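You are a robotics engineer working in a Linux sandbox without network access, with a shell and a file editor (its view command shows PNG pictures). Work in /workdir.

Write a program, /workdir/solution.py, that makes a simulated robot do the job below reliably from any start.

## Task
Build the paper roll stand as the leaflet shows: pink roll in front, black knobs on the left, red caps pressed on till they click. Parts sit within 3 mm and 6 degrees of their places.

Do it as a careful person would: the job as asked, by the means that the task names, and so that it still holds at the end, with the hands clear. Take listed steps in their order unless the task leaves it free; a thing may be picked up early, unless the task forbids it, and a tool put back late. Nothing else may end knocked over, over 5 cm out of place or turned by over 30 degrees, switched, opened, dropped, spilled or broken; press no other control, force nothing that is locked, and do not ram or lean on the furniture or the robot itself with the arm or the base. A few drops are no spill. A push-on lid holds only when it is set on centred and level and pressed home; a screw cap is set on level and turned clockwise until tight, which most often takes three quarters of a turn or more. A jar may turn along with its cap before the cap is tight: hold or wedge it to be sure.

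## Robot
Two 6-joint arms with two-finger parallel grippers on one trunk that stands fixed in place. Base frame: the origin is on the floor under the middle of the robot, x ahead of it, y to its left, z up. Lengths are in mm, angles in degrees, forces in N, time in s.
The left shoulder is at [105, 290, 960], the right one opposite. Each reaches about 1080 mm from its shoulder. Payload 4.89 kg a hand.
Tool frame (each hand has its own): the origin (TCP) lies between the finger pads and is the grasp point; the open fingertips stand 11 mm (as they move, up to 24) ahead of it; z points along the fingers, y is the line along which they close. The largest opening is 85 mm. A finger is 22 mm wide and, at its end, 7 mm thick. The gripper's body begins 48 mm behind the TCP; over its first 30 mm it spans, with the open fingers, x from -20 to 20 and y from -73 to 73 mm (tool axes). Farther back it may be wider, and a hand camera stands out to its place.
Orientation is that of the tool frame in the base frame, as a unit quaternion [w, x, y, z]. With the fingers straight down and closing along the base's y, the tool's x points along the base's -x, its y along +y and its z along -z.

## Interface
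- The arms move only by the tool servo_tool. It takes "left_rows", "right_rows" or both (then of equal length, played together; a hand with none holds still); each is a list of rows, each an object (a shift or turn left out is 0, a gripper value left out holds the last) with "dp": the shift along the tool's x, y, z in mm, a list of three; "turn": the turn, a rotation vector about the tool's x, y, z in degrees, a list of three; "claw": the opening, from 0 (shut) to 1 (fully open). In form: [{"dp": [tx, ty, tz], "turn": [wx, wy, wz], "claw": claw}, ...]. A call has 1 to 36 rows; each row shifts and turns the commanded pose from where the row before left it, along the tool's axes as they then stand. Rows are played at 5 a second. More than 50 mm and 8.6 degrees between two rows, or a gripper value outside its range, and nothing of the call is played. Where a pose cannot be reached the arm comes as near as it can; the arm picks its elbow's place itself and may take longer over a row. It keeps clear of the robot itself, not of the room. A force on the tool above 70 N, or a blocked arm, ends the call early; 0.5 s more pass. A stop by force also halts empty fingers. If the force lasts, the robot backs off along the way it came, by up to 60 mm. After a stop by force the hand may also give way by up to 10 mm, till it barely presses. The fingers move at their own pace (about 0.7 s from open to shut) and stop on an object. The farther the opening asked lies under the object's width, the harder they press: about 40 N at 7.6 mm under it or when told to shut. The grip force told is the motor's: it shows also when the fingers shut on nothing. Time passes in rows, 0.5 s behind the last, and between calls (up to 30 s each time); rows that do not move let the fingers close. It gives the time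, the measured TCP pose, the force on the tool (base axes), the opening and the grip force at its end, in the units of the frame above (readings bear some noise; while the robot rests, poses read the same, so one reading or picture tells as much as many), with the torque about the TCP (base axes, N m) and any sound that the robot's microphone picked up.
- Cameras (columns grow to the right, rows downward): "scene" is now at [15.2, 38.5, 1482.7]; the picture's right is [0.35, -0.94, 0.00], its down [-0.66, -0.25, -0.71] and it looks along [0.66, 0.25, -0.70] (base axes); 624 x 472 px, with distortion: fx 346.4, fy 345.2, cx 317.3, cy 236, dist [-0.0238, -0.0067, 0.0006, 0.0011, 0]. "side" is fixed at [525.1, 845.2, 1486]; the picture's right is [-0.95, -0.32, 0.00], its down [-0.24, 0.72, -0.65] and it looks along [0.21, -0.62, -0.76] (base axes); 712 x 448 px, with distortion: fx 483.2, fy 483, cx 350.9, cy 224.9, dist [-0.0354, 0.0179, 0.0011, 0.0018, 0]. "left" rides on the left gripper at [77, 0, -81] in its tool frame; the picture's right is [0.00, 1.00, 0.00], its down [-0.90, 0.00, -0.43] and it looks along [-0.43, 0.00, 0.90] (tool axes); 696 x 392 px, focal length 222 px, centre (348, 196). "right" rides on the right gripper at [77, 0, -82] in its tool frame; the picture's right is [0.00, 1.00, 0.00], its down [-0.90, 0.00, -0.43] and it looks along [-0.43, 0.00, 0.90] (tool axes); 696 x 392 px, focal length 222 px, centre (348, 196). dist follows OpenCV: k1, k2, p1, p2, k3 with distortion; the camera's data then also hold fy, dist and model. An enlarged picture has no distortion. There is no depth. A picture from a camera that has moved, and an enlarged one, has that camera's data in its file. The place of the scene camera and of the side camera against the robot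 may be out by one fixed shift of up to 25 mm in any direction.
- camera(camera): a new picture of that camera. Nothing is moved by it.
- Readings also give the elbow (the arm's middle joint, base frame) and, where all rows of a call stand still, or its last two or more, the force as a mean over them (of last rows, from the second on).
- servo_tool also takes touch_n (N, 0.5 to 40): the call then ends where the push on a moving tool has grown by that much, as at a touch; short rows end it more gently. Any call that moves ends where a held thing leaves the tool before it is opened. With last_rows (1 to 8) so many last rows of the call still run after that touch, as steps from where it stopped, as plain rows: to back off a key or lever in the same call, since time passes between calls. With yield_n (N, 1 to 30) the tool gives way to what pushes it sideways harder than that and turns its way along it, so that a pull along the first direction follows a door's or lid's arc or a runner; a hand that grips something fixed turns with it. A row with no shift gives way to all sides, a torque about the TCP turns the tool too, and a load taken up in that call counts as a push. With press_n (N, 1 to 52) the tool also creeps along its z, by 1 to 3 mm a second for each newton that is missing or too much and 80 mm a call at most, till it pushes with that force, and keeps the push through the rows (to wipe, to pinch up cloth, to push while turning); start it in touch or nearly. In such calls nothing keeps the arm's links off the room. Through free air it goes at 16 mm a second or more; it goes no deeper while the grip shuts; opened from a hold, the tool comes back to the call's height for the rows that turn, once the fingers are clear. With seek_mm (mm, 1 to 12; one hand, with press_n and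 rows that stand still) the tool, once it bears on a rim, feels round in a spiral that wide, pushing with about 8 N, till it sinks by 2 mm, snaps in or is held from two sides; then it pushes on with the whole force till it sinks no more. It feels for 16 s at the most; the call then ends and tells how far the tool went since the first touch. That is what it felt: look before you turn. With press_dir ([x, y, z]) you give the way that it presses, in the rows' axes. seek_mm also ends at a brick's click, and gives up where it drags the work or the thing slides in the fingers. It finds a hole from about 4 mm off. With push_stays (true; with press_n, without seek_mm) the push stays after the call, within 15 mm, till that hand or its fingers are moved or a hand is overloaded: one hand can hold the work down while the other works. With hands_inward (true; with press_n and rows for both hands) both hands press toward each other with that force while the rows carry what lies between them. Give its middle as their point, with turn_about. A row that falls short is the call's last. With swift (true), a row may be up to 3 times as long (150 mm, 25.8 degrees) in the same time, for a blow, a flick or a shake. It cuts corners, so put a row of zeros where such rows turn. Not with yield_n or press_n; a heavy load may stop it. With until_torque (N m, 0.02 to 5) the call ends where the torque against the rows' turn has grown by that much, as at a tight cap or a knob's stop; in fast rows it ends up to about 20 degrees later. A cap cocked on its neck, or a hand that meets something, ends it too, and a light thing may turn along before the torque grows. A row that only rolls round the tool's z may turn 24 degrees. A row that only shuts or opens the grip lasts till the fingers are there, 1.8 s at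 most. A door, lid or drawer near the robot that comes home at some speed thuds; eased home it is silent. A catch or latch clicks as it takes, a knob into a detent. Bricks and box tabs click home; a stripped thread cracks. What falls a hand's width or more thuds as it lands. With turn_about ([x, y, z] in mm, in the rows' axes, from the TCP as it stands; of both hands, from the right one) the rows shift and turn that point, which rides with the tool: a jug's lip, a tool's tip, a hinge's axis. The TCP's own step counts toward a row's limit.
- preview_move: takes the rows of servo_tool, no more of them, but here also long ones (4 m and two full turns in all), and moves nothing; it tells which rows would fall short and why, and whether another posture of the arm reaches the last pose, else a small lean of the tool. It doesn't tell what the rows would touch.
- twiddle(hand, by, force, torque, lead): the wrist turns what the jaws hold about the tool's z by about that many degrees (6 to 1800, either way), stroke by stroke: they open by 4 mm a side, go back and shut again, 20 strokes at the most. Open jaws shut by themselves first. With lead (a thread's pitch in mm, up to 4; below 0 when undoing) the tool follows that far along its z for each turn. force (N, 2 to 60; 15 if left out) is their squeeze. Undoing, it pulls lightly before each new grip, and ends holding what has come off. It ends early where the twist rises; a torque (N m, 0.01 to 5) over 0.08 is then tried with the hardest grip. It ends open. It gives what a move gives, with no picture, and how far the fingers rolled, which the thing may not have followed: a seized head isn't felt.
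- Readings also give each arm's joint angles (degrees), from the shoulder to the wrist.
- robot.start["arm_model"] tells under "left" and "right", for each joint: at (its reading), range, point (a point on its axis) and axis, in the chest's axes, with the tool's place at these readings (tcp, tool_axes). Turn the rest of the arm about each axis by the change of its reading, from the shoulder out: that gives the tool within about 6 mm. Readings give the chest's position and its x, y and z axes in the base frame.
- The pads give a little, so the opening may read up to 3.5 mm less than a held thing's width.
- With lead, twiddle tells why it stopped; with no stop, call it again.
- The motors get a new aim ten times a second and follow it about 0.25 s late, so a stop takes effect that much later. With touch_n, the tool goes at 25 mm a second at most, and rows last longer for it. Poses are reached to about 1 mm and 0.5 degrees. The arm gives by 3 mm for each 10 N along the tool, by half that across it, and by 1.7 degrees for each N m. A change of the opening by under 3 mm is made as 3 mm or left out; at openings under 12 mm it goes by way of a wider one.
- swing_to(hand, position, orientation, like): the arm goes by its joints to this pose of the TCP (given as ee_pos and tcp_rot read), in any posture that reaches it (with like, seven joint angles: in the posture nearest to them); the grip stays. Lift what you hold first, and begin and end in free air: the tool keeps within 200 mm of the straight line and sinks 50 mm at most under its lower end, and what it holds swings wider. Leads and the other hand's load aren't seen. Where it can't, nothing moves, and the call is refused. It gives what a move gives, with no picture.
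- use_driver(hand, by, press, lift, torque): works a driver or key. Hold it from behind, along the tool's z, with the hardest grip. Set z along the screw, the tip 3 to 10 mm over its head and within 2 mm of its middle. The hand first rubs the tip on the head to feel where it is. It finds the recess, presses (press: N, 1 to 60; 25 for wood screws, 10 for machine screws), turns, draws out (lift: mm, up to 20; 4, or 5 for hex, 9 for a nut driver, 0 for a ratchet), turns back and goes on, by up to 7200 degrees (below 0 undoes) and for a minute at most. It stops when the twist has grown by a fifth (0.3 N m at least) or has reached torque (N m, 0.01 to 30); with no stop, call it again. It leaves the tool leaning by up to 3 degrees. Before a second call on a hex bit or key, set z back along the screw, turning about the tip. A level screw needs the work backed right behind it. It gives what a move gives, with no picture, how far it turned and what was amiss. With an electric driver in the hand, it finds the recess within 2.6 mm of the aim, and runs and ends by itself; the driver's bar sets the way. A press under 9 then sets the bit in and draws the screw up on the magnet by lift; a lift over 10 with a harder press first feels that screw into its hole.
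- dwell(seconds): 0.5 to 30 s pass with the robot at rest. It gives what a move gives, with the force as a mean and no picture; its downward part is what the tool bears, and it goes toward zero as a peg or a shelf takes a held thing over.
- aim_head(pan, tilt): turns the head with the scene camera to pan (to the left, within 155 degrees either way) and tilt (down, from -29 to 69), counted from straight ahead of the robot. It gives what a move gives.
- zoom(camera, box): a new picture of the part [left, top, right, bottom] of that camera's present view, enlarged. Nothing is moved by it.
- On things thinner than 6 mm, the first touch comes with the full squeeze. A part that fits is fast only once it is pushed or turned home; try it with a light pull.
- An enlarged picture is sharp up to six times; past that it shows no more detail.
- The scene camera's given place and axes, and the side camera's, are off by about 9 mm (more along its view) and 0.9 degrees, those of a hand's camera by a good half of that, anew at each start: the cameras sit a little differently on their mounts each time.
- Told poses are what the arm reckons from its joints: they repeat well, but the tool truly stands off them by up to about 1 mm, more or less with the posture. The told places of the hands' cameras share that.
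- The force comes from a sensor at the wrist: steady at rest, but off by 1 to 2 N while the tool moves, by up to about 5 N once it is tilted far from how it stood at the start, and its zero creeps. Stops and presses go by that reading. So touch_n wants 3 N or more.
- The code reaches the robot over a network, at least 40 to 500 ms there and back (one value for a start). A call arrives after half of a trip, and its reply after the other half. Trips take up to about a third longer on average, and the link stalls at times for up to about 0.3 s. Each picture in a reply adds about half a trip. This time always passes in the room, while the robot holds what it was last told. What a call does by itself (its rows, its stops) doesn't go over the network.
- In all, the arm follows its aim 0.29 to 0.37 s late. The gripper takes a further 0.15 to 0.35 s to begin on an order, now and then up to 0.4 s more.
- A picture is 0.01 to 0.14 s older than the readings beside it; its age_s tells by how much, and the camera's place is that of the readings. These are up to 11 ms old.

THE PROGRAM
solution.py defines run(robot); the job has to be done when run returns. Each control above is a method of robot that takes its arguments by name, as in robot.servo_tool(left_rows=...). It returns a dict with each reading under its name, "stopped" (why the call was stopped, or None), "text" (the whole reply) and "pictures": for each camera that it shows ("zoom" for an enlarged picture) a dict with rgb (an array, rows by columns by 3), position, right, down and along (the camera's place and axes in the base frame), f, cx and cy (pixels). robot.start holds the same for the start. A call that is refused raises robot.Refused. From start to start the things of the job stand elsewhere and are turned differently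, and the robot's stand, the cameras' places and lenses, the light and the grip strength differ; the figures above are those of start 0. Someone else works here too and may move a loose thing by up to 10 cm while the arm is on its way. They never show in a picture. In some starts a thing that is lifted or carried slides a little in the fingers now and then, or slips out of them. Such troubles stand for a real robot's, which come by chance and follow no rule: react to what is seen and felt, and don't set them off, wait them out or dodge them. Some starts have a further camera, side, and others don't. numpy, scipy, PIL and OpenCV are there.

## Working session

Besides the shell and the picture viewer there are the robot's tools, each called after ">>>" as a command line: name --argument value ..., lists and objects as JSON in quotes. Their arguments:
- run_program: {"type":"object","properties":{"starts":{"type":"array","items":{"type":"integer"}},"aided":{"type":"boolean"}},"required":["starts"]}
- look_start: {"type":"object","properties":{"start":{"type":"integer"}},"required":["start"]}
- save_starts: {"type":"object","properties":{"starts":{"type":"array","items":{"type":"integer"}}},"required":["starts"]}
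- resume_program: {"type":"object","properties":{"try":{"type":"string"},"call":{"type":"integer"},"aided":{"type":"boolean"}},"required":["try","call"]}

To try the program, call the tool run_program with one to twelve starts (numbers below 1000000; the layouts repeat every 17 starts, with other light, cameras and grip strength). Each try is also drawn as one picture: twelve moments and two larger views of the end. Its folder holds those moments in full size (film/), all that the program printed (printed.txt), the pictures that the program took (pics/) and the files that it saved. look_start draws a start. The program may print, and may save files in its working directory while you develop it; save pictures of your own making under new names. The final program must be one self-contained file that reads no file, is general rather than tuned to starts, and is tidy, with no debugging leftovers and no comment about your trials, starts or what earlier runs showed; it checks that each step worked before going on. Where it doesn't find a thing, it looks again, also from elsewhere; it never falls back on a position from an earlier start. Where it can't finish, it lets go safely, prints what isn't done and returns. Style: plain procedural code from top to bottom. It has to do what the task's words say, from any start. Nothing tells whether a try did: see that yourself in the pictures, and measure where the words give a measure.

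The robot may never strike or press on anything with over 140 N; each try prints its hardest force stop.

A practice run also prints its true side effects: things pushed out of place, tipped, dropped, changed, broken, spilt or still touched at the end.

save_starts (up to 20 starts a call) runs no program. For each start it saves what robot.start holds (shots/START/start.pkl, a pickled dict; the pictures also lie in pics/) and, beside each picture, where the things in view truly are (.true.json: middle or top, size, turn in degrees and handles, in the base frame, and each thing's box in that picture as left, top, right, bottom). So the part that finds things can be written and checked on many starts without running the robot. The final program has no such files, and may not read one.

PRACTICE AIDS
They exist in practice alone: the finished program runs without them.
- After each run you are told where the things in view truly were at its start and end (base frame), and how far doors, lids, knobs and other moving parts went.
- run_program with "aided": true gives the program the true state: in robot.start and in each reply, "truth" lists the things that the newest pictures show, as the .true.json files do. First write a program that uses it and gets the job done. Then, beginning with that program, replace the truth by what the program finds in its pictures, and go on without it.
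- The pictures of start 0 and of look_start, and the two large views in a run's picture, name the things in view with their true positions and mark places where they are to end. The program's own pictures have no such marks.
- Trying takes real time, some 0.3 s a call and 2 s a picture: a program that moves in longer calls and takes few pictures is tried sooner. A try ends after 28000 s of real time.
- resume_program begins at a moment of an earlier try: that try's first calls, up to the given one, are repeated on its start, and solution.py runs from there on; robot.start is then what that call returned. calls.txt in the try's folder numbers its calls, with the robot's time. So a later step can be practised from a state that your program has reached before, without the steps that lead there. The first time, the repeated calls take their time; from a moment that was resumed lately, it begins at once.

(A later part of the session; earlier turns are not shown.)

View /workdir/pics/a.png

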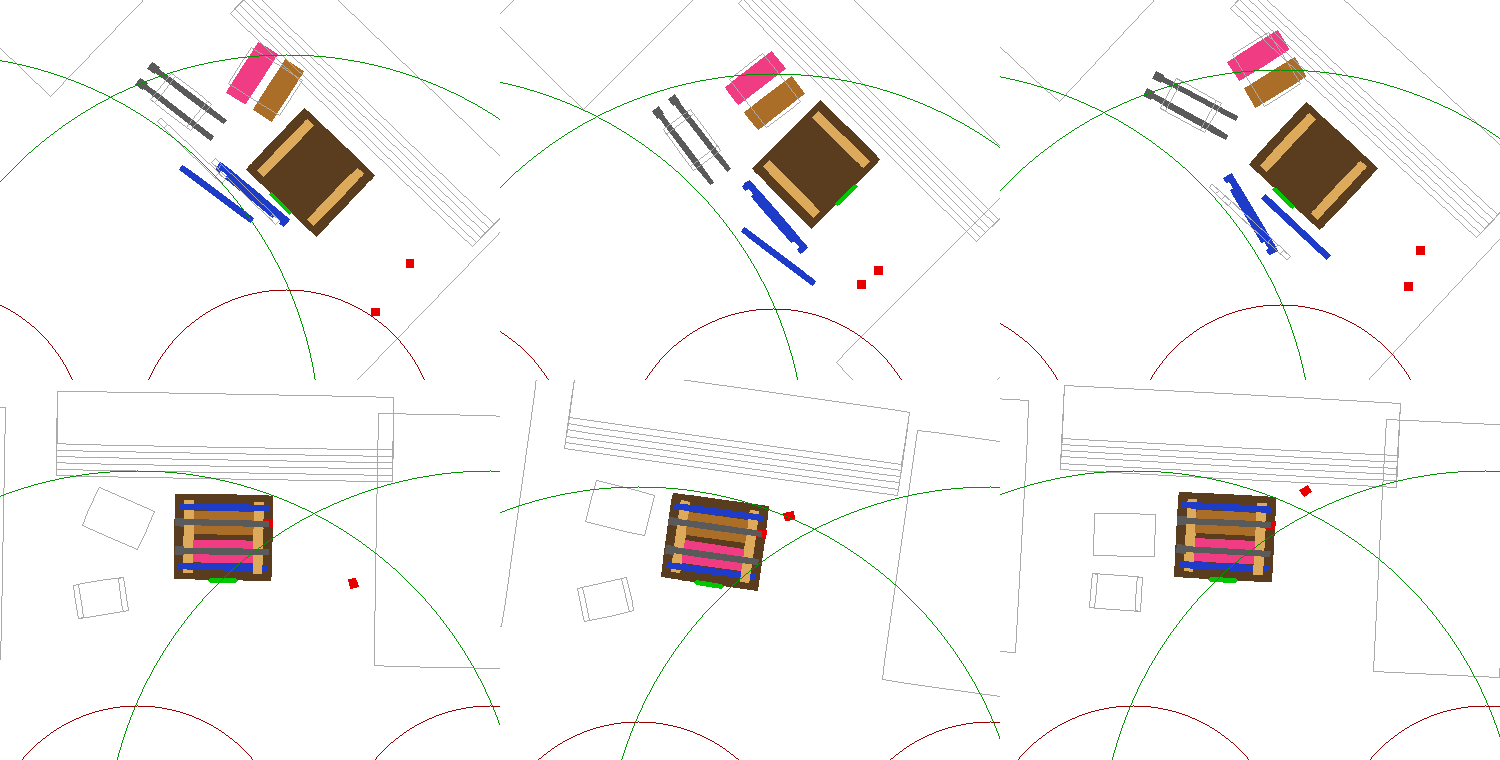

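```bash
cd /workdir && ls && wc -l src/*.py && cat dev/build.py && ls runs | tail -8 && ls dev
```

```text
dev
dry
pics
runs
shots
solution.py
src
start0
   219 src/a_shapes.py
   191 src/b_motion.py
   288 src/c_vision.py
   161 src/d_search.py
   257 src/e_looking.py
   414 src/f_handling.py
   163 src/g_stand.py
   299 src/h_rolls.py
    38 src/y_dev.py
   128 src/z_main.py
  2158 total
import sys,glob,re
final='final' in sys.argv
tail=[a for a in sys.argv[1:] if a.endswith('.py')]
files=sorted(f for f in glob.glob('/workdir/src/*.py') if not (tail and f.split('/')[-1].startswith('z_')))
src=''.join(open(f).read() for f in files+tail)
if final:
    src='\n'.join(l for l in src.split('\n') if not l.rstrip().endswith('# DEV'))
    src=re.sub(r'\n{4,}','\n\n\n',src).rstrip('\n')+'\n'
open('/workdir/solution.py','w').write(src)
open('/workdir/dev/sol.py','w').write(src)
compile(src,'solution.py','exec'); print(len(src.split('\n')),'lines')
019_start53
019_start55
020_start41
020_start44
020_start59
020_start64
020_start65
020_start70
build.py
cals.pkl
dry.py
dry2.py
ed.py
lib0.py
m.py
m1.py
m10.py
m2.py
m3.py
m4.py
m5.py
m6.py
m7.py
m8.py
m9.py
meas.py
mont.py
plot.py
s.py
sol.py
t1.py
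t_cap.py
t_common.py
t_drag.py
t_frame.py
t_roll.py
t_survey.py
v.py
vt.py
x0.npy
```

```bash
cd /workdir && cat src/a_shapes.py src/b_motion.py
```

```text
"""Builds the paper roll stand: sides, bars, pink roll, brown roll, caps.

Lengths are in mm, angles in degrees, forces in N.  Poses are 4x4 matrices in the robot's base frame.
The stand's own frame has its origin under the middle of the base board, x to the right and y to the back.
"""
import itertools

import cv2
import numpy as np
from scipy.ndimage import map_coordinates
from scipy.spatial import ConvexHull
from scipy.spatial.transform import Rotation


class Trouble(Exception):
    """A step did not work out."""


W = {}  # what is known in this run: the robot, its readings, the parts


# ---------------------------------------------------------------- poses

X, Y, Z = np.eye(3)
inv = np.linalg.inv
norm = np.linalg.norm


def unit(v):
    v = np.asarray(v, float)
    return v / np.maximum(norm(v, axis=-1, keepdims=True), 1e-9)


def shift(*v):
    T = np.eye(4)
    T[:3, 3] = np.ravel(v)
    return T


def turn(axis, angle=1.0):
    T = np.eye(4)
    T[:3, :3] = Rotation.from_rotvec(np.radians(angle) * np.asarray(axis, float)).as_matrix()
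    return T


def frame(origin, z, y):
    """The pose at origin with its z along z and its y as near to y as it can be."""
    z = unit(z)
    y = unit(y - z * np.dot(y, z))
    T = shift(origin)
    T[:3, :3] = np.c_[np.cross(y, z), y, z]
    return T


def apply(T, points):
    return np.asarray(points, float) @ T[:3, :3].T + T[:3, 3]


def rotvec(T):
    return np.degrees(Rotation.from_matrix(T[:3, :3]).as_rotvec())


def heading(v):
    return np.degrees(np.arctan2(v[1], v[0]))


def wrap(angle, period=360):
    return (angle + period / 2) % period - period / 2


def apart(A, B):
    """Distance and angle between two poses."""
    return norm(A[:3, 3] - B[:3, 3]), norm(rotvec(inv(A) @ B))


def between(A, B, count, extra_turn=0):
    """Poses from A (left out) to B; the turn about the vertical may be made longer by extra_turn."""
    q = Rotation.from_matrix(B[:3, :3] @ A[:3, :3].T).as_quat()
    yaw = wrap(2 * np.degrees(np.arctan2(q[2], q[3])))
    lean = rotvec(turn(Z, -yaw) @ B @ inv(A))
    poses = []
    for t in np.arange(1, count + 1) / count:
        T = turn(Z, t * (yaw + extra_turn)) @ turn(lean, t) @ A
        T[:3, 3] = A[:3, 3] + t * (B[:3, 3] - A[:3, 3])
        poses.append(T)
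    return poses


# ---------------------------------------------------------------- shapes of the parts and of the gripper

def box(x0, x1, y0, y1, z0, z1):
    low, high = np.array([x0, y0, z0], float), np.array([x1, y1, z1], float)
    return None, (low + high) / 2, abs(high - low) / 2


def rod(axis, start, end, radius):
    half = np.full(3, float(radius))
    half[axis] = abs(end - start) / 2
    return axis, np.eye(3)[axis] * (start + end) / 2, half


BOTH = (-1, 1)
SOLIDS = {
    'base': [box(-115, 115, -100, 100, 0, 10), box(-72.6, 72.6, -100, 100, 0, 24)]
    + [box(93.4 * s, 115 * s, -100, 100, 0, 24) for s in BOTH]
    + [box(-115, 115, 85.4 * s, 100 * s, 0, 24) for s in BOTH],
    'side': [box(-10, 10, -w, w, 0, top) for w, top in ((85, 33), (64.5, 45), (55, 68), (25.3, 95))]
    + [box(-10, 10, a * s, b * s, 0, top) for a, b, top in ((77.5, 85, 45), (42.7, 55, 95)) for s in BOTH],
    'bar': [box(-106, 106, -6, 6, 8, 22), box(-72.4, 72.4, -6, 6, 0, 22)]
    + [box(93.6 * s, 106 * s, -6, 6, 0, 22) for s in BOTH],
    'pink': [rod(0, -70, 70, 26)],
    'brown': [rod(0, -70, 70, 26)],
    'spindle': [rod(0, -20, 0, 13), rod(0, -1, 202, 8)],
    'cap': [rod(0, 0, 22, 13)],
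    'rest': [box(-60, 60, -40, 40, 0, 6)] + [box(48 * s, 60 * s, -40, 40, 0, 22) for s in BOTH],
    'cradle': [box(-50, 50, -72, 72, 0, 20)],
    'leaflet': [box(-400, 400, 15 * k, 200, 0, 45 * (k + 1)) for k in range(6)],
    'neighbours': [box(0, 300, -300, 300, 0, 100)],
}
SIDE_PROFILE = [(23.05, 95), (25.35, 90.5), (25.35, 72.3), (29.7, 68), (38.3, 68), (42.65, 72.3), (42.65, 90.5),
                (44.95, 95), (55, 95), (55, 45), (63.5, 45), (64.5, 43.5), (64.5, 33), (77.5, 33), (77.5, 43.5),
                (78.5, 45), (85, 45), (85, 0.6)]
BAR_PROFILE = [(106, 22), (106, 0), (94.6, 0), (93.6, 2), (93.6, 8), (72.4, 8), (72.4, 2), (71.4, 0)]
WIDTH = {'side': 20, 'bar': 12, 'pink': 52, 'brown': 52, 'spindle': 16, 'cap': 26}
POST = 50.7  # the width of the post between a side's slots

SIDE_X, SIDE_Z = 83, 10  # the places of the parts in the stand's frame
BAR_Y, BAR_Z = 71, 35
AXLE_Y, AXLE_Z = 34, 86
KNOB_X, CAP_X = -95, 95


def fingertip(opening):
    """How far the fingertips stand ahead of the TCP."""
    return np.sqrt(57.15 ** 2 - (opening / 2 - 5.2) ** 2) - 32.8


def gripper_solids(opening):
    h, tip = opening / 2, fingertip(opening)
    solids = [box(-15, 15, -42, 42, -105, -52), rod(2, -200, -101, 39), box(-55, -30, -13, 13, -121, -83)]
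    for s in BOTH:
        solids += [box(-11, 11, s * h, s * (h + 7.3), tip - 37.5, tip),
                   box(-7.5, 7.5, s * (h + 6), s * (h + 13.7), tip - 37.5, tip - 6.5),
                   box(-14, 14, s * (h + 1), s * (h + 32), tip - 52, tip - 35),
                   box(-19, 19, s * 9, s * max(h + 32, 67), -95, tip - 45)]
    return solids


def skin(solids, fine=5.0):
    """Points on the surfaces of solids, closer together on small ones."""
    points = []
    for axis, centre, half in solids:
        gap = fine * (1 if half.min() < 8 else 2.2)
        grid = np.stack(np.meshgrid(*[np.linspace(-1, 1, int(np.ceil(2 * h / gap)) + 1) for h in half]), -1)
        grid = grid[abs(grid).max(-1) == 1]
        if axis is not None:
            across = np.arange(3) != axis
            grid[:, across] = unit(grid[:, across]) * abs(grid[:, across]).max(1, keepdims=True)
        points.append(centre + grid * half)
    return np.vstack(points)


SKIN = {kind: skin(solids) for kind, solids in SOLIDS.items()}
BOUNDS = {kind: (points.min(0), points.max(0)) for kind, points in SKIN.items()}
HAND_SKIN = {}


def hand_skin(opening):
    key = int(round(opening))
    if key not in HAND_SKIN:
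        HAND_SKIN[key] = skin(gripper_solids(key) + [box(35, 98, -13, 13, -116, -84)])
    return HAND_SKIN[key]


def distance(solids, points):
    """Signed distance from points to the nearest of the solids."""
    nearest = np.full(len(points), np.inf)
    for axis, centre, half in solids:
        p = points - centre
        d = abs(p) - half
        if axis is not None:
            d = np.c_[d[:, axis], norm(np.delete(p, axis, 1), axis=1) - half[axis - 1]]
        nearest = np.minimum(nearest, norm(np.maximum(d, 0), axis=1) + np.minimum(d.max(1), 0))
    return nearest


def blocked(solids, eye, points, grow):
    """For each point, whether one of the solids, grown by that much, lies between it and the eye."""
    ray = points - eye
    ray[abs(ray) < 1e-9] = 1e-9
    hit = np.zeros(len(points), bool)
    for axis, centre, half in solids:
        start, size = eye - centre, half + grow
        a, b = (-size - start) / ray, (size - start) / ray
        enter, leave = np.minimum(a, b).max(1), np.maximum(a, b).min(1)
        if axis is not None:
            o, d = np.delete(start, axis), np.delete(ray, axis, 1)
            length = (d * d).sum(1)
            middle = -(d @ o) / length
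            room = middle ** 2 - (o @ o - size[axis - 1] ** 2) / length
            root = np.sqrt(np.maximum(room, 0))
            enter, leave = np.maximum(enter, middle - root), np.minimum(leave, middle + root)
        hit |= (enter < leave) & (enter < 1) & (leave > 0)
    return hit


def gap_to_parts(points, skip=(), limit=40.0):
    """The least distance from points to the known things, at most limit."""
    least = limit
    for name, part in W['parts'].items():
        if name not in skip:
            local = apply(inv(part['T']), points)
            low, high = BOUNDS[part['kind']]
            near = ((local > low - least) & (local < high + least)).all(1) if least > 0 else np.ones(len(local), bool)
            if near.any():
                least = min(least, distance(SOLIDS[part['kind']], local[near]).min())
    return least


# ---------------------------------------------------------------- the arms

HANDS = ('left', 'right')
UPPER_ARM, FOREARM, WRIST_OFFSET, WRIST_LINK, WRIST_TO_TCP, HOUSING = 425, 392, 134, 100, 242, 68


def other(hand):
    return HANDS[hand == 'left']


def shoulder(hand):
    return np.array(W['model'][hand]['point'][0]) + W['chest']


def posture(hand, T):
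    """Reach to spare, the roll of the last joint, and the places of the wrist's three housings."""
    side = 1 if hand == 'left' else -1
    z = T[:3, 2]
    wrist = T[:3, 3] - WRIST_TO_TCP * z
    out = wrist - shoulder(hand)
    pan = np.arctan2(out[1], out[0]) + side * np.arcsin(min(1, WRIST_OFFSET / norm(out[:2])))
    ahead, across = np.array([np.cos(pan), np.sin(pan), 0]), np.array([-np.sin(pan), np.cos(pan), 0])
    link = np.cross(z, across)
    if norm(link) < 0.35:
        return -100.0, 0.0, [wrist]
    link = unit(link)
    joint = out - WRIST_LINK * link
    spare = UPPER_ARM + FOREARM - np.hypot(joint @ ahead, joint[2]) if norm(out[:2]) > 330 else -100.0
    roll = np.degrees(np.arctan2(np.cross(T[:3, 0], link) @ z, -link @ T[:3, 0]))
    return spare, roll, [wrist, wrist - WRIST_LINK * link, wrist - WRIST_LINK * link + side * WRIST_OFFSET * across]


def spare_reach(hand, T):
    spare, roll = posture(hand, T)[:2]
    return min(spare, 2 * (170 - abs(roll)))


def drawn_in(hand, T, spare=10):
    """The pose T, brought toward the shoulder if it lies out of reach."""
    for _ in range(6):
        lack = spare - posture(hand, T)[0]
        if lack < 0.5 or lack == spare + 100:
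            break
        T = shift(unit((shoulder(hand) - T[:3, 3]) * [1, 1, 0]) * lack) @ T
    return T


def wrist_clearance(hand, T, skip, limit):
    housings = np.array(posture(hand, T)[2])
    return min(gap_to_parts(housings, skip, limit + HOUSING), housings[:, 2].min() - W['table']) - HOUSING


def clearance(hand, T, opening, skip=(), limit=40.0):
    """The least distance of the gripper and the wrist from the table and the known things."""
    points = apply(T, hand_skin(opening))
    return min(gap_to_parts(points, skip, limit), wrist_clearance(hand, T, skip, limit), points[:, 2].min() - W['table'] + 2)


def take_in(reply):
    if 'left_ee_pos' not in reply:
        return reply
    W['reply'] = reply
    for hand in HANDS:
        w, x, y, z = reply[hand + '_tcp_rot']
        T = shift(reply[hand + '_ee_pos'])
        T[:3, :3] = Rotation.from_quat([x, y, z, w]).as_matrix()
        arm = W[hand]
        arm.update(T=T, opening=reply[hand + '_gripper_width'], force=np.array(reply[hand + '_force'], float))
        for name, in_hand in arm['load'].items():
            W['parts'][name]['T'] = T @ in_hand
    return reply


def call(control, **arguments):
    try:
        reply = take_in(getattr(W['robot'], control)(**arguments))
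    except W['robot'].Refused as refusal:
        raise Trouble(f'{control} was refused: {refusal}')
    dev_call(control, arguments, reply)  # DEV
    return reply


def rows_for(start, poses):
    rows = []
    for T in poses:
        step = inv(start) @ T
        rows.append({'dp': step[:3, 3].tolist(), 'turn': rotvec(step).tolist()})
        start = T
    return rows


def settle_aim(hand, weight):
    """Rows start from the commanded pose, which is not told: keep an estimate of it near the readings."""
    arm = W[hand]
    error = inv(arm['aim']) @ arm['T']
    arm['aim'] = arm['aim'] @ shift(weight * error[:3, 3]) @ turn(rotvec(error), weight)


def check_load(hand):
    arm = W[hand]
    if arm['load'] and arm['opening'] < arm['held width'] - 4.5:
        names, arm['load'] = list(arm['load']), {}
        W['lost'] += names
        raise Trouble(f'{names[0]} slipped out of the fingers')


def play(hand, poses, opening=None, loaded=False, **options):
    """Moves the tool through closely spaced poses; returns why it was stopped, if it was."""
    arm = W[hand]
    poses = list(poses) + [poses[-1]] * (0 if options else 2)
    for first in range(0, len(poses), 36):
        batch = poses[first:first + 36]
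        rows = rows_for(arm['aim'], batch)
        if opening is not None:
            rows[0]['claw'] = float(np.clip(opening / 85, 0, 1))
        reply = call('servo_tool', **{hand + '_rows': rows}, **options)
        arm['aim'] = batch[-1]
        if reply['stopped'] or 'press_n' in options:
            arm['aim'], arm['samples'] = arm['T'], 0
        check_load(hand)
        if reply['stopped'] or 'press_n' in options:
            return reply['stopped']
    if not loaded:
        far_off = apart(arm['aim'], arm['T'])[0] > 3
        arm['samples'] = 1 if far_off else min(arm['samples'] + 1, 6)
        settle_aim(hand, 1 / arm['samples'])
    return None


def spaced(A, B, step, extra_turn=0):
    length, angle = apart(A, B)
    angle = abs(extra_turn) + angle
    return between(A, B, int(max(length / step, angle / min(7, step / 4), 0.5) + 0.999), extra_turn)


def slide(hand, T, step=20.0, **options):
    """Straight to T."""
    return play(hand, spaced(W[hand]['aim'], T, step), **options)


def set_fingers(hand, opening):
    call('servo_tool', **{hand + '_rows': [{'claw': float(np.clip(opening / 85, 0, 1))}, {}, {}]})


def room_at(hand, T, opening=None):
    """Clearance of the hand, as it is and with that opening, and of what it carries, with the tool at T."""
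    load, now = W[hand]['load'], W[hand]['opening']
    room = clearance(hand, T, now, load, 25)
    if opening is not None and abs(opening - now) > 3:
        room = min(room, clearance(hand, T, opening, load, 25))
    for name, in_hand in load.items():
        points = apply(T @ in_hand, SKIN[W['parts'][name]['kind']][::3])
        room = min(room, gap_to_parts(points, [*load, 'leaflet'], 25), points[:, 2].min() - W['table'])
    return room


def route(hand, goal, opening):
    """Legs up, across and down to the goal, no higher than it takes to keep clear of the known things."""
    start = W[hand]['aim']
    ends = min(room_at(hand, start, opening), room_at(hand, goal, opening))
    step = 30 if W[hand]['load'] else 45
    lowest = min(start[2, 3], goal[2, 3])
    for rise in (0, 30, 60, 90, 130, 170, 220, 280):
        up, over = (drawn_in(hand, shift(0, 0, max(0, lowest + rise - T[2, 3])) @ T, 5) for T in (start, goal))
        for extra_turn in (0, 360, -360):
            across = [drawn_in(hand, T, 5) for T in spaced(up, over, step * 0.8, extra_turn)]
            spares, rolls = np.array([posture(hand, T)[:2] for T in [start] + across + [goal]]).T
            if abs(np.diff(rolls)).max() < 90 and abs(rolls[1:]).max() < 173 and spares[1:].min() > 0:
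                break
        else:
            continue
        wanted = min(18, ends - 1) if rise == 0 else 18
        if all(room_at(hand, T, opening) > wanted for T in [up] + across):
            legs = [spaced(start, up, step), across, spaced(over, goal, step)]
            if all(room_at(hand, T, opening) > min(5, ends - 1) for T in legs[0] + legs[2]):
                return [leg for leg, a in zip(legs, (start, up, over)) if max(apart(a, leg[-1])) > 0.2]
    raise Trouble(f'no clear way for the {hand} hand')


def travel(hand, goal, opening=None):
    """Goes to the goal through free air."""
    legs = route(hand, goal, opening)
    for leg in legs:
        if play(hand, leg, opening):
            raise Trouble(f'the {hand} hand was stopped on its way')
    if not legs and opening is not None:
        set_fingers(hand, opening)
    if apart(W[hand]['T'], goal)[0] > 8:
        raise Trouble(f'the {hand} hand fell short of its goal')
```

```bash
cd /workdir && cat src/c_vision.py src/d_search.py
```

```text
# ---------------------------------------------------------------- pictures

MOUNT = frame([77, 0, -81], [-0.4301, 0, 0.9028], [-0.9028, 0, -0.4301])
FOCAL, COLUMNS, ROWS = 222.0, 696, 392
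ON_TABLE = np.eye(6)[[0, 1, 5]]  # freedoms of a fit: shifts along, then turns about the three axes
ON_LEVEL = np.eye(6)[[0, 1, 2, 5]]
IN_PINCH = np.eye(6)[[0, 2, 4]]
ANY_WAY = np.eye(6)
FIXED = np.zeros((1, 6))


def make_view(picture, hand=None):
    rgb = np.asarray(picture['rgb'])
    f, cx, cy = picture['f'], picture['cx'] - 0.5, picture['cy'] - 0.5
    if picture.get('dist') is not None:
        lens = np.array([[f, 0, cx], [0, picture.get('fy', f), cy], [0, 0, 1]])
        rgb = cv2.undistort(rgb, lens, np.array(picture['dist']), None, np.array([[f, 0, cx], [0, f, cy], [0, 0, 1]]))
    view = {'f': f, 'centre': np.array([cx, cy]), 'size': np.array(rgb.shape[1::-1]), 'hand': hand,
            'image': cv2.GaussianBlur(rgb.astype(np.float32), (0, 0), 0.8)}
    if hand:
        view.update(tool=W[hand]['T'], opening=W[hand]['opening'], T=W[hand]['T'] @ W[hand]['mount'])
    else:
        view['T'] = frame(picture['position'], picture['along'], np.array(picture['down']))
    dev_view(view, rgb)  # DEV
    return view


def project(view, points):
    q = (points - view['T'][:3, 3]) @ view['T'][:3, :3]
    depth = np.maximum(q[..., 2], 1.0)
    return view['f'] * q[..., :2] / depth[..., None] + view['centre'], depth


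def in_picture(view, pixels, border=3):
    return ((pixels > border) & (pixels < view['size'] - 1 - border)).all(-1)


def planned_view(hand, tool):
    """The geometry of the whole picture that the hand's camera would take with the tool at that pose."""
    size = np.array([COLUMNS, ROWS])
    return {'T': tool @ W[hand]['mount'], 'f': FOCAL, 'centre': size / 2, 'size': size, 'hand': hand, 'tool': tool,
            'opening': 85}


def snap(hand, points=None, margin=12.0):
    """A picture of the hand's camera, enlarged round the points if some are given."""
    if points is not None:
        pixels, depth = project(planned_view(hand, W[hand]['T']), np.asarray(points))
        pad = (margin * FOCAL / depth)[:, None]
        low = np.clip((pixels - pad).min(0), 0, [COLUMNS, ROWS])
        high = np.clip((pixels + pad).max(0), 0, [COLUMNS, ROWS])
        half = np.array([COLUMNS, ROWS]) / 2 * max(*((high - low) / [COLUMNS, ROWS]), 0.2)
        if half[0] < 0.45 * COLUMNS:
            middle = np.clip((low + high) / 2, half, [COLUMNS, ROWS] - half)
            corners = [int(round(v)) for v in (*(middle - half), *(middle + half))]
            return make_view(call('zoom', camera=hand, box=corners)['pictures']['zoom'], hand)
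    return make_view(call('camera', camera=hand)['pictures'][hand], hand)


def along_lines(lines, gap):
    """Points and directions along straight edges."""
    points, directions = [np.zeros((0, 3))], [np.zeros((0, 3))]
    for a, b in np.array(lines, float):
        count = max(1, int(round(norm(b - a) / gap)))
        points.append(a + (b - a) * ((np.arange(count) + 0.5) / count)[:, None])
        directions.append(np.tile(unit(b - a), (count, 1)))
    return np.vstack(points), np.vstack(directions)


def along_circles(circles, gap):
    """Points and directions along circles round the x axis."""
    points, directions = [], []
    for x, radius in circles:
        a = np.linspace(0, 2 * np.pi, int(2 * np.pi * radius / gap), endpoint=False)
        points.append(np.c_[np.full(len(a), x), radius * np.cos(a), radius * np.sin(a)])
        directions.append(np.c_[0 * a, -np.sin(a), np.cos(a)])
    return np.vstack(points), np.vstack(directions)


def plate_edges(half_profile, half_thickness, order):
    """Edges of a plate with a mirrored profile; order sorts (across, along, up) into (x, y, z)."""
    profile = half_profile + [(-a, b) for a, b in half_profile[::-1]]
    lines = [((-half_thickness, *p), (half_thickness, *p)) for p in profile]
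    for p, q in zip(profile, profile[1:] + profile[:1]):
        if norm(np.subtract(p, q)) > 5.5:
            lines += [((s * half_thickness, *p), (s * half_thickness, *q)) for s in BOTH]
    return along_lines(np.array(lines)[..., order], 3.5)


def base_edges():
    lines = []
    for s in BOTH:
        lines += [((-106, 100 * s, z), (106, 100 * s, z)) for z in (0, 24)]
        lines += [((115 * s, -91, z), (115 * s, 91, z)) for z in (0, 24)]
        lines += [((x * s, -84, 24), (x * s, 84, 24)) for x in (72.65, 93.45)]
        lines += [((74 * s, 85.43 * t, 24), (92 * s, 85.43 * t, 24)) for t in BOTH]
    return along_lines(lines, 5)


def finger_edges(opening):
    h, lines = opening / 2, []
    for s in BOTH:
        lines += [((-10.88, s * h, -18.6), (-10.88, s * h, 5.4)), ((-6, s * h, 11.36), (6, s * h, 11.36)),
                  ((10.88, s * (h + 6.69), -23.6), (10.88, s * (h + 6.69), 5.4)),
                  ((10.88, s * (h + 1.6), -23.6), (10.88, s * (h + 1.6), 5.4)),
                  ((10.88, s * (h + 2), -25.97), (10.88, s * (h + 6.5), -25.97)),
                  ((9.58, s * (h + 1.5), 10.06), (9.58, s * (h + 6), 10.06))]
    return along_lines(lines, 1.0)


def bar_edges():
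    """Only its ends tell where a bar lies along itself, so they get many points."""
    ends = along_lines([((106 * s, -4, 22), (106 * s, 4, 22)) for s in BOTH], 0.5)
    return [np.vstack(pair) for pair in zip(plate_edges(BAR_PROFILE, 6, [1, 0, 2]), ends)]


ROLL_EDGES = along_circles([(70 * s, r) for s in BOTH for r in (26, 12)], 3)
EDGES = {'base': base_edges(), 'side': plate_edges(SIDE_PROFILE, 10, [0, 1, 2]),
         'bar': bar_edges(), 'pink': ROLL_EDGES, 'brown': ROLL_EDGES,
         'spindle': along_circles([(-20, 10.6), (-17.7, 13), (0, 13), (198.5, 8), (202, 6.2)], 2),
         'cap': along_circles([(0, 8), (0, 13), (19.6, 13), (21.8, 10.6)], 2)}


def own_edges(kind, T, view):
    """The edges of a part at T that face the camera: points on them and their directions."""
    points, directions = EDGES[kind]
    eye = apply(inv(T), view['T'][:3, 3])
    for axis, centre, half in SOLIDS[kind]:
        if axis is not None and norm(eye[1:]) > half[1] + 1:
            around = np.arctan2(eye[2], eye[1]) + np.arccos(half[1] / norm(eye[1:])) * np.array(BOTH)
            rim = half[1] * np.c_[np.cos(around), np.sin(around)]
            lines = [((centre[0] - half[0] + 2, *p), (centre[0] + half[0] - 2, *p)) for p in rim]
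            more = along_lines(lines, 2 if half[0] < 20 else 4)
            points, directions = np.vstack([points, more[0]]), np.vstack([directions, more[1]])
    seen = ~blocked(SOLIDS[kind], eye, points, -0.7 if kind in ('spindle', 'cap') else -0.25)
    return apply(T, points[seen]), directions[seen] @ T[:3, :3].T


def outline(kind, T, view, skip=None):
    """The edges of a part at T that the view shows; with skip, the other known parts hide them too."""
    if kind == 'fingers':
        points, directions = finger_edges(view['opening'])
        return apply(T, points), directions @ T[:3, :3].T
    if kind == 'stand':
        change = T @ inv(W['parts']['base']['T'])
        members = [name for name in W['built'] if W['parts'][name]['kind'] in ('side', 'bar')]
        edges = [outline(W['parts'][name]['kind'], W['parts'][name]['T'], view, [name]) for name in ['base', *members]]
        return apply(change, np.vstack([e[0] for e in edges])), np.vstack([e[1] for e in edges]) @ change[:3, :3].T
    points, directions = own_edges(kind, T, view)
    seen = ~hidden(view, points, skip)
    return points[seen], directions[seen]


def hidden(view, points, skip):
    covers = [(gripper_solids(view['opening']), view['tool'], 1.2)] if view['hand'] else []
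    if skip is not None:
        covers += [(SOLIDS[p['kind']], p['T'], 0.6) for name, p in W['parts'].items()
                   if name not in skip and p['kind'] in EDGES]
    out = ~in_picture(view, project(view, points)[0])
    for solids, T, grow in covers:
        back = inv(T)
        out |= blocked(solids, apply(back, view['T'][:3, 3]), apply(back, points), grow)
    return out


def edge_normals(view, points, directions):
    pixels, depth = project(view, points)
    tangent = unit(project(view, points + 0.1 * directions)[0] - pixels)
    return pixels, tangent[..., ::-1] * [-1, 1], depth


def edge_offsets(view, pixels, normals, reach):
    """How far along each normal the picture's nearest strong edge lies, and whether there is one."""
    steps = np.arange(-int(2 * reach) - 3, int(2 * reach) + 3.1) / 2
    spots = pixels[:, None] + steps[:, None] * normals[:, None]
    colours = np.stack([map_coordinates(view['image'][..., k], [spots[..., 1], spots[..., 0]], order=1, mode='nearest')
                        for k in range(3)], -1)
    slope = norm(colours[:, 2:] - colours[:, :-2], axis=-1)
    a, b, c, steps = slope[:, :-2], slope[:, 1:-1], slope[:, 2:], steps[2:-2]
    merit = np.where((b >= a) & (b > c) & (b > 4.5), np.sqrt(b) * np.exp(-(steps / reach) ** 2), 0)
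    best = np.arange(len(pixels)), merit.argmax(1)
    a, b, c = a[best], b[best], c[best]
    return steps[best[1]] + 0.25 * (a - c) / np.minimum(a - 2 * b + c, -1e-6), merit[best] > 0


def fit(kind, T, views, freedom=ON_TABLE, skip=None, axes=None, reaches=(5, 3.5, 2.5, 1.5, 1, 1)):
    """Moves a part's pose until its edges lie on those in the views; gives the pose and the share that agree.

    The freedoms count along the given axes (a pose, whose origin is the pivot), else upright at the part.
    """
    agree = 0.0
    axes = shift(T[:3, 3]) if axes is None else axes
    shifts, turns = freedom[:, :3] @ axes[:3, :3].T, freedom[:, 3:] @ axes[:3, :3].T
    for reach in reaches:
        slopes, offsets, scales, total = [], [], [], 0
        for view in views:
            points, directions = outline(kind, T, view, skip)
            if len(points) < 5:
                continue
            pixels, normals, depth = edge_normals(view, points, directions)
            span = max(1.5, reach * view['f'] / np.median(depth))
            offset, found = edge_offsets(view, pixels, normals, span)
            speeds = shifts[:, None] + np.cross(np.radians(turns)[:, None], points - axes[:3, 3])
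            slope = 100 * ((project(view, points + 0.01 * speeds)[0] - pixels) * normals).sum(-1).T
            slopes.append(slope[found])
            offsets.append(offset[found])
            scales.append(np.full(found.sum(), max(0.45, span / 4)))
            total += len(points)
        if sum(map(len, offsets)) < 12:
            return T, 0.0
        slopes, offsets, scales = np.vstack(slopes), np.concatenate(offsets), np.concatenate(scales)
        change = np.zeros(len(freedom))
        for narrow in (2.0, 1.4, 1.0, 1.0):
            weights = 1 / (1 + ((offsets - slopes @ change) / (narrow * scales)) ** 2)
            weighted = slopes.T * weights
            change = np.linalg.solve(weighted @ slopes + 0.5 * np.eye(len(freedom)), weighted @ offsets)
        T = shift(axes[:3, 3] + change @ shifts) @ turn(change @ turns) @ shift(-axes[:3, 3]) @ T
        agree = (abs(offsets - slopes @ change) < 1.5 * scales).sum() / total
    return T, agree


def edge_map(view, blur):
    """The picture's edges as a field of doubled angles, each of about unit strength."""
    if ('edges', blur) not in view:
        gx, gy = (cv2.Sobel(view['image'], cv2.CV_32F, *d, scale=1 / 8) for d in ((1, 0), (0, 1)))
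        xx, yy, xy = (gx * gx).sum(-1), (gy * gy).sum(-1), (gx * gy).sum(-1)
        strength = xx + yy
        field = np.dstack([xx - yy, 2 * xy]) / (strength + 0.3 * cv2.dilate(strength, np.ones((5, 5))) + 30)[..., None]
        view['edges', blur] = cv2.GaussianBlur(field, (0, 0), blur)
    return view['edges', blur]


def sample(view, image, pixels):
    spots = np.clip(np.rint(pixels), 0, view['size'] - 1).astype(int)
    return image[spots[..., 1], spots[..., 0]]


def edge_scores(view, points, directions, offsets, blur):
    """For each of many offsets of the points, the sum of how well they lie on the picture's edges."""
    n = edge_normals(view, points + offsets.mean(0), directions)[1]
    doubled = np.c_[n[:, 0] ** 2 - n[:, 1] ** 2, 2 * n[:, 0] * n[:, 1]]
    pixels = project(view, points + offsets[:, None])[0]
    return ((sample(view, edge_map(view, blur), pixels) * doubled).sum(-1) * in_picture(view, pixels)).sum(1)


def fit_widely(kind, T, views, freedom, skip, axes, far=15, angle=6):
    """Like fit, but if that is in doubt, it tries shifts and turns up to these limits to start from."""
    best = fit(kind, T, views, freedom, skip, axes)
    if best[1] > 0.85 or not far:
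        return best
    shifts = [row[:3] @ axes[:3, :3].T for row in freedom if row[:3].any()][:2]
    pivots = [row[3:] @ axes[:3, :3].T for row in freedom if row[3:].any()][-1:]
    steps = np.arange(-far, far + 0.1, max(1.5, far / 40))
    offsets = np.array(list(itertools.product(steps, repeat=len(shifts)))) @ shifts
    edges = [outline(kind, T, view, skip) for view in views]
    found = []
    for a in np.arange(-angle, angle + 0.1, max(1.5, angle / 18)) if pivots else [0]:
        change = shift(axes[:3, 3]) @ turn((pivots or [Z])[0], a) @ shift(-axes[:3, 3])
        scores = np.zeros(len(offsets))
        for view, (points, directions) in zip(views, edges):
            keep = slice(None, None, 1 + len(points) // 150)
            if len(points):
                scores += edge_scores(view, apply(change, points[keep]), directions[keep] @ change[:3, :3].T, offsets, 2.5)
        found.append((scores.max(), shift(offsets[scores.argmax()]), change))
    for _, moved, turned in sorted(found, key=lambda item: -item[0])[:4]:
        trial = fit(kind, moved @ turned @ T, views, freedom, skip, moved @ axes, (3.5, 2.5, 1.5, 1, 1))
        if trial[1] > best[1] + 0.03:
            best = trial
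    return best


def calibrate_camera(hand):
    """Finds how the hand's camera sits on its mount from a picture of the open fingers."""
    W[hand]['mount'] = MOUNT
    view = make_view(call('zoom', camera=hand, box=[174, 196, 522, 392])['pictures']['zoom'], hand)
    tool = view['tool']
    points, directions = outline('fingers', tool, view)
    offsets = np.array(list(itertools.product(np.arange(-16, 16.1, 1.0), repeat=3)))
    scores = np.concatenate([edge_scores(view, points[::2], directions[::2], part, 2.0)
                             for part in np.array_split(offsets, 12)])
    fits = [fit('fingers', shift(offsets[k]) @ tool, [view], ANY_WAY, reaches=(1.2, 1, 0.8, 0.6, 0.5, 0.4, 0.4, 0.4))
            for k in np.argsort(-scores)[:8]]
    seen_at, agree = max(fits, key=lambda result: result[1])
    W[hand]['mount'] = inv(seen_at) @ view['T']
    log('camera', hand, (inv(MOUNT) @ W[hand]['mount'])[:3, 3], rotvec(inv(MOUNT) @ W[hand]['mount']), agree)  # DEV
    return agree > 0.6 and apart(MOUNT, W[hand]['mount'])[1] < 4


# ---------------------------------------------------------------- finding the parts

COLOURS = {  # hue from, hue to, least saturation, with the table taken as grey
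    'base': (8, 40, 0.22), 'side': (22, 46, 0.25), 'brown': (22, 46, 0.3), 'bar': (195, 240, 0.3),
    'pink': (318, 358, 0.3), 'cap': (-9, 14, 0.38)}
CORE = {  # points well inside a part, where a picture must show its colour; the first is its middle
    'base': [(x, y, 24) for x in (0, -55, 55) for y in (0, -80, 80)],
    'side': [(0, 0, 47), (0, 0, 85)] + [(0, y * s, z) for y, z in ((72, 15), (40, 12), (45, 58)) for s in BOTH],
    'bar': [(x, 0, 13) for x in (0, -98, 98, -60, 60, -30, 30)],
    'pink': [(0, 0, 0)] + [(x, y, 0) for x in (-45, 45, 0) for y in (-17, 17)],
    'spindle': [(-10, 0, 0), (-10, 6, 0), (-10, -6, 0), (-14, 0, 0)],
    'cap': [(11, 0, 0), (16, 0, 0), (6, 0, 0), (11, 6, 0), (11, -6, 0), (11, 0, 6), (11, 0, -6)]}
CORE['brown'] = CORE['pink']
LIES = {  # the ways a part can rest on the table, each with the turn after which it looks the same
    'base': [(np.eye(4), 180)],
    'side': [(np.eye(4), 180), (shift(0, 0, 10) @ turn(Y, 90), 360)],
    'bar': [(np.eye(4), 180), (shift(0, 0, 6) @ turn(X, 90), 360), (shift(0, 0, 22) @ turn(X, 180), 180)],
    'pink': [(shift(0, 0, 33), 180), (shift(0, 0, 26), 180)],
    'spindle': [(shift(0, 0, 22), 360), (shift(0, 0, 13) @ turn(Y, 1.4), 360)],
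    'cap': [(turn(Y, -90), 1), (shift(0, 0, 13), 360), (shift(0, 0, 22) @ turn(Y, 90), 1)]}
LIES['brown'] = LIES['pink']
GOOD_FIT = {'base': 0.5, 'side': 0.45, 'bar': 0.35, 'pink': 0.45, 'brown': 0.45, 'spindle': 0.5, 'cap': 0.5}


def table_white(views):
    """The colour of the bare table in a camera's pictures: the middle one of their dull pixels."""
    colours = np.vstack([v['image'][:int(0.7 * v['size'][1]):4, ::4].reshape(-1, 3) for v in views]) + 1
    white = np.median(colours, 0)
    for _ in range(2):
        balanced = colours / white
        dull = (balanced.min(1) > 0.82 * balanced.max(1)) & (balanced.min(1) > 0.6)
        white = np.median(colours[dull], 0) if dull.any() else white
    return white


def gripper_mask(view):
    if 'gripper' not in view:
        view['gripper'] = np.zeros(view['size'][::-1], np.uint8)
        for solid in gripper_solids(view['opening']) if view['hand'] else []:
            pixels, depth = project(view, apply(view['tool'], skin([solid], 10)))
            if (depth > 8).sum() > 2:
                hull = cv2.convexHull(np.rint(pixels[depth > 8]).astype(np.int32))
                cv2.fillConvexPoly(view['gripper'], hull, 1)
    return view['gripper'] > 0


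def colour_map(view, kind):
    """1 where the picture has the part's colour, -1 where it shows bare table, else 0."""
    if ('colour', kind) not in view:
        white = view['white'] if 'white' in view else W[view['hand']]['white']
        hue, strength, value = cv2.split(cv2.cvtColor(view['image'] / white.astype(np.float32), cv2.COLOR_RGB2HSV))
        if kind == 'spindle':
            own = (value < 0.62) & (strength < 0.3)
        else:
            low, high, least = COLOURS[kind]
            own = ((hue - low) % 360 < high - low) & (strength > least) & (value > 0.25)
        bare = (strength < (0.25 if kind == 'spindle' else 0.16)) & (value > 0.7)
        view['colour', kind] = (own.astype(np.int8) - bare) * ~gripper_mask(view)
    return view['colour', kind]


def colour_at(view, kind, points):
    pixels = project(view, points)[0]
    return sample(view, colour_map(view, kind), pixels) * in_picture(view, pixels)


def colour_agrees(kind, T, views, least=0.5):
    """Whether the views show a part's colour at T and no bare table; the gloss on a knob looks like table."""
    marks = np.array([colour_at(view, kind, apply(T, CORE[kind])) for view in views])
    return (marks > 0).any(0).mean() >= least and (marks < 0).mean() <= (0.5 if kind == 'spindle' else 0.13)


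def is_taken(points):
    taken = np.zeros(len(points), bool)
    for part in W['parts'].values():
        if part['kind'] in EDGES:
            taken |= distance(SOLIDS[part['kind']], apply(inv(part['T']), points)) < 2
    return taken


def propped(kind):
    """The ways a fallen part can rest on other things, roughly."""
    lies = []
    for rest, period in LIES[kind]:
        middle = apply(rest, CORE[kind][0])
        lies += [(shift(0, 0, height) @ rest, period) for height in (24, 42, 60)]
        lies += [(shift(middle + 12 * Z) @ turn(axis, s * 13) @ shift(-middle) @ rest, 360)
                 for axis in ((X, Y) if kind == 'side' else (Y,)) for s in BOTH if kind != 'cap']
    return lies


def guesses(kind, views, middle, radius, lie, step):
    """Likely poses of a part that rests in the given way, best first."""
    rest, period = lie
    rest = shift(-apply(rest, CORE[kind][0]) * [1, 1, 0]) @ rest
    grid = np.arange(-radius, radius + 1, step)
    spots = np.stack(np.meshgrid(middle[0] + grid, middle[1] + grid, [W['table']]), -1).reshape(-1, 3)
    middles = spots + apply(rest, CORE[kind][0])
    marks = np.array([colour_at(view, kind, middles) for view in views])
    likely = np.flatnonzero((marks > 0).any(0) & (marks >= 0).all(0))
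    spots = spots[likely[~is_taken(middles[likely])]]
    found = []
    for yaw in np.arange(0, period, 1.5 if kind == 'spindle' else 3):
        T = turn(Z, yaw) @ rest
        alive, misses = spots, np.zeros(len(spots))
        for point in apply(T, CORE[kind][1:]):
            marks = np.array([colour_at(view, kind, alive + point) for view in views])
            misses = misses + ~(marks > 0).any(0) + 2 * (marks < 0).any(0)
            alive, misses = alive[misses < 3], misses[misses < 3]
        for x in (15, 60, 100, 140, 185) if kind == 'spindle' else ():
            alive = alive[np.any([colour_at(view, kind, alive + apply(T, [x, 0, 0])) < 0 for view in views], 0)]
        cells = np.floor(alive[:, :2] / 140) @ [1, 100]
        for cell in np.unique(cells):
            group = alive[cells == cell]
            centre = group.mean(0)
            score, count = np.zeros(len(group)), 0
            for view in views:
                points, directions = own_edges(kind, shift(centre) @ T, view)
                pixels = project(view, points)[0]
                keep = np.flatnonzero(in_picture(view, pixels) & ~sample(view, gripper_mask(view), pixels))
                keep = keep[::1 + len(points) // 110]
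                if len(keep):
                    score += edge_scores(view, points[keep], directions[keep], group - centre, 1.4)
                    count += len(keep)
            found += [(score[k] / (count + 50), shift(group[k]) @ T) for k in np.argsort(-score)[:3]]
    chosen = []
    for _, T in sorted(found, key=lambda item: -item[0])[:400]:
        if len(chosen) < 10 and all(norm(apply(T, CORE[kind]) - apply(C, CORE[kind]), axis=1).max() > 9 for C in chosen):
            chosen.append(T)
    return chosen


def search(kind, names, views, middle, radius, fallen=False, step=3.0):
    """Looks for the named parts of one kind; those that it finds are entered, and their names given."""
    def possible(T):
        return not is_taken(apply(T, CORE[kind])).any() and apply(T, SKIN[kind])[:, 2].min() > W['table'] - 4

    for name in names:
        W['parts'].pop(name, None)
    level = ON_LEVEL if kind in ('pink', 'brown') else ON_TABLE
    ways = [(lie, level, 0) for lie in LIES[kind][:3 if fallen else 1]]
    ways += [(lie, ANY_WAY, 0.1) for lie in propped(kind) if fallen]
    trials = [(T, freedom, handicap) for lie, freedom, handicap in ways
              for T in guesses(kind, views, middle, radius, lie, step)[:4 if handicap else 10]]
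    done = []
    for name in names:
        fits = []
        for T, freedom, handicap in trials:
            if possible(T):
                for reaches in ((9, 7, 5, 5), (5, 3.5, 2.5, 1.5, 1, 1))[not handicap:]:
                    T, agree = fit(kind, T, views, freedom, (), shift(apply(T, CORE[kind][0])), reaches)
                fits += [(T, agree - handicap)] * int(possible(T) and colour_agrees(kind, T, views))
        T, agree = max(fits, key=lambda result: result[1], default=(None, 0))
        log('search', name, *([] if T is None else [T[:3, 3], 'up', T[2, :3]]), np.sort([f[1] for f in fits])[::-1][:10])  # DEV
        if agree < GOOD_FIT[kind]:
            break
        W['parts'][name] = {'kind': kind, 'T': T}
        done.append(name)
    return done
```

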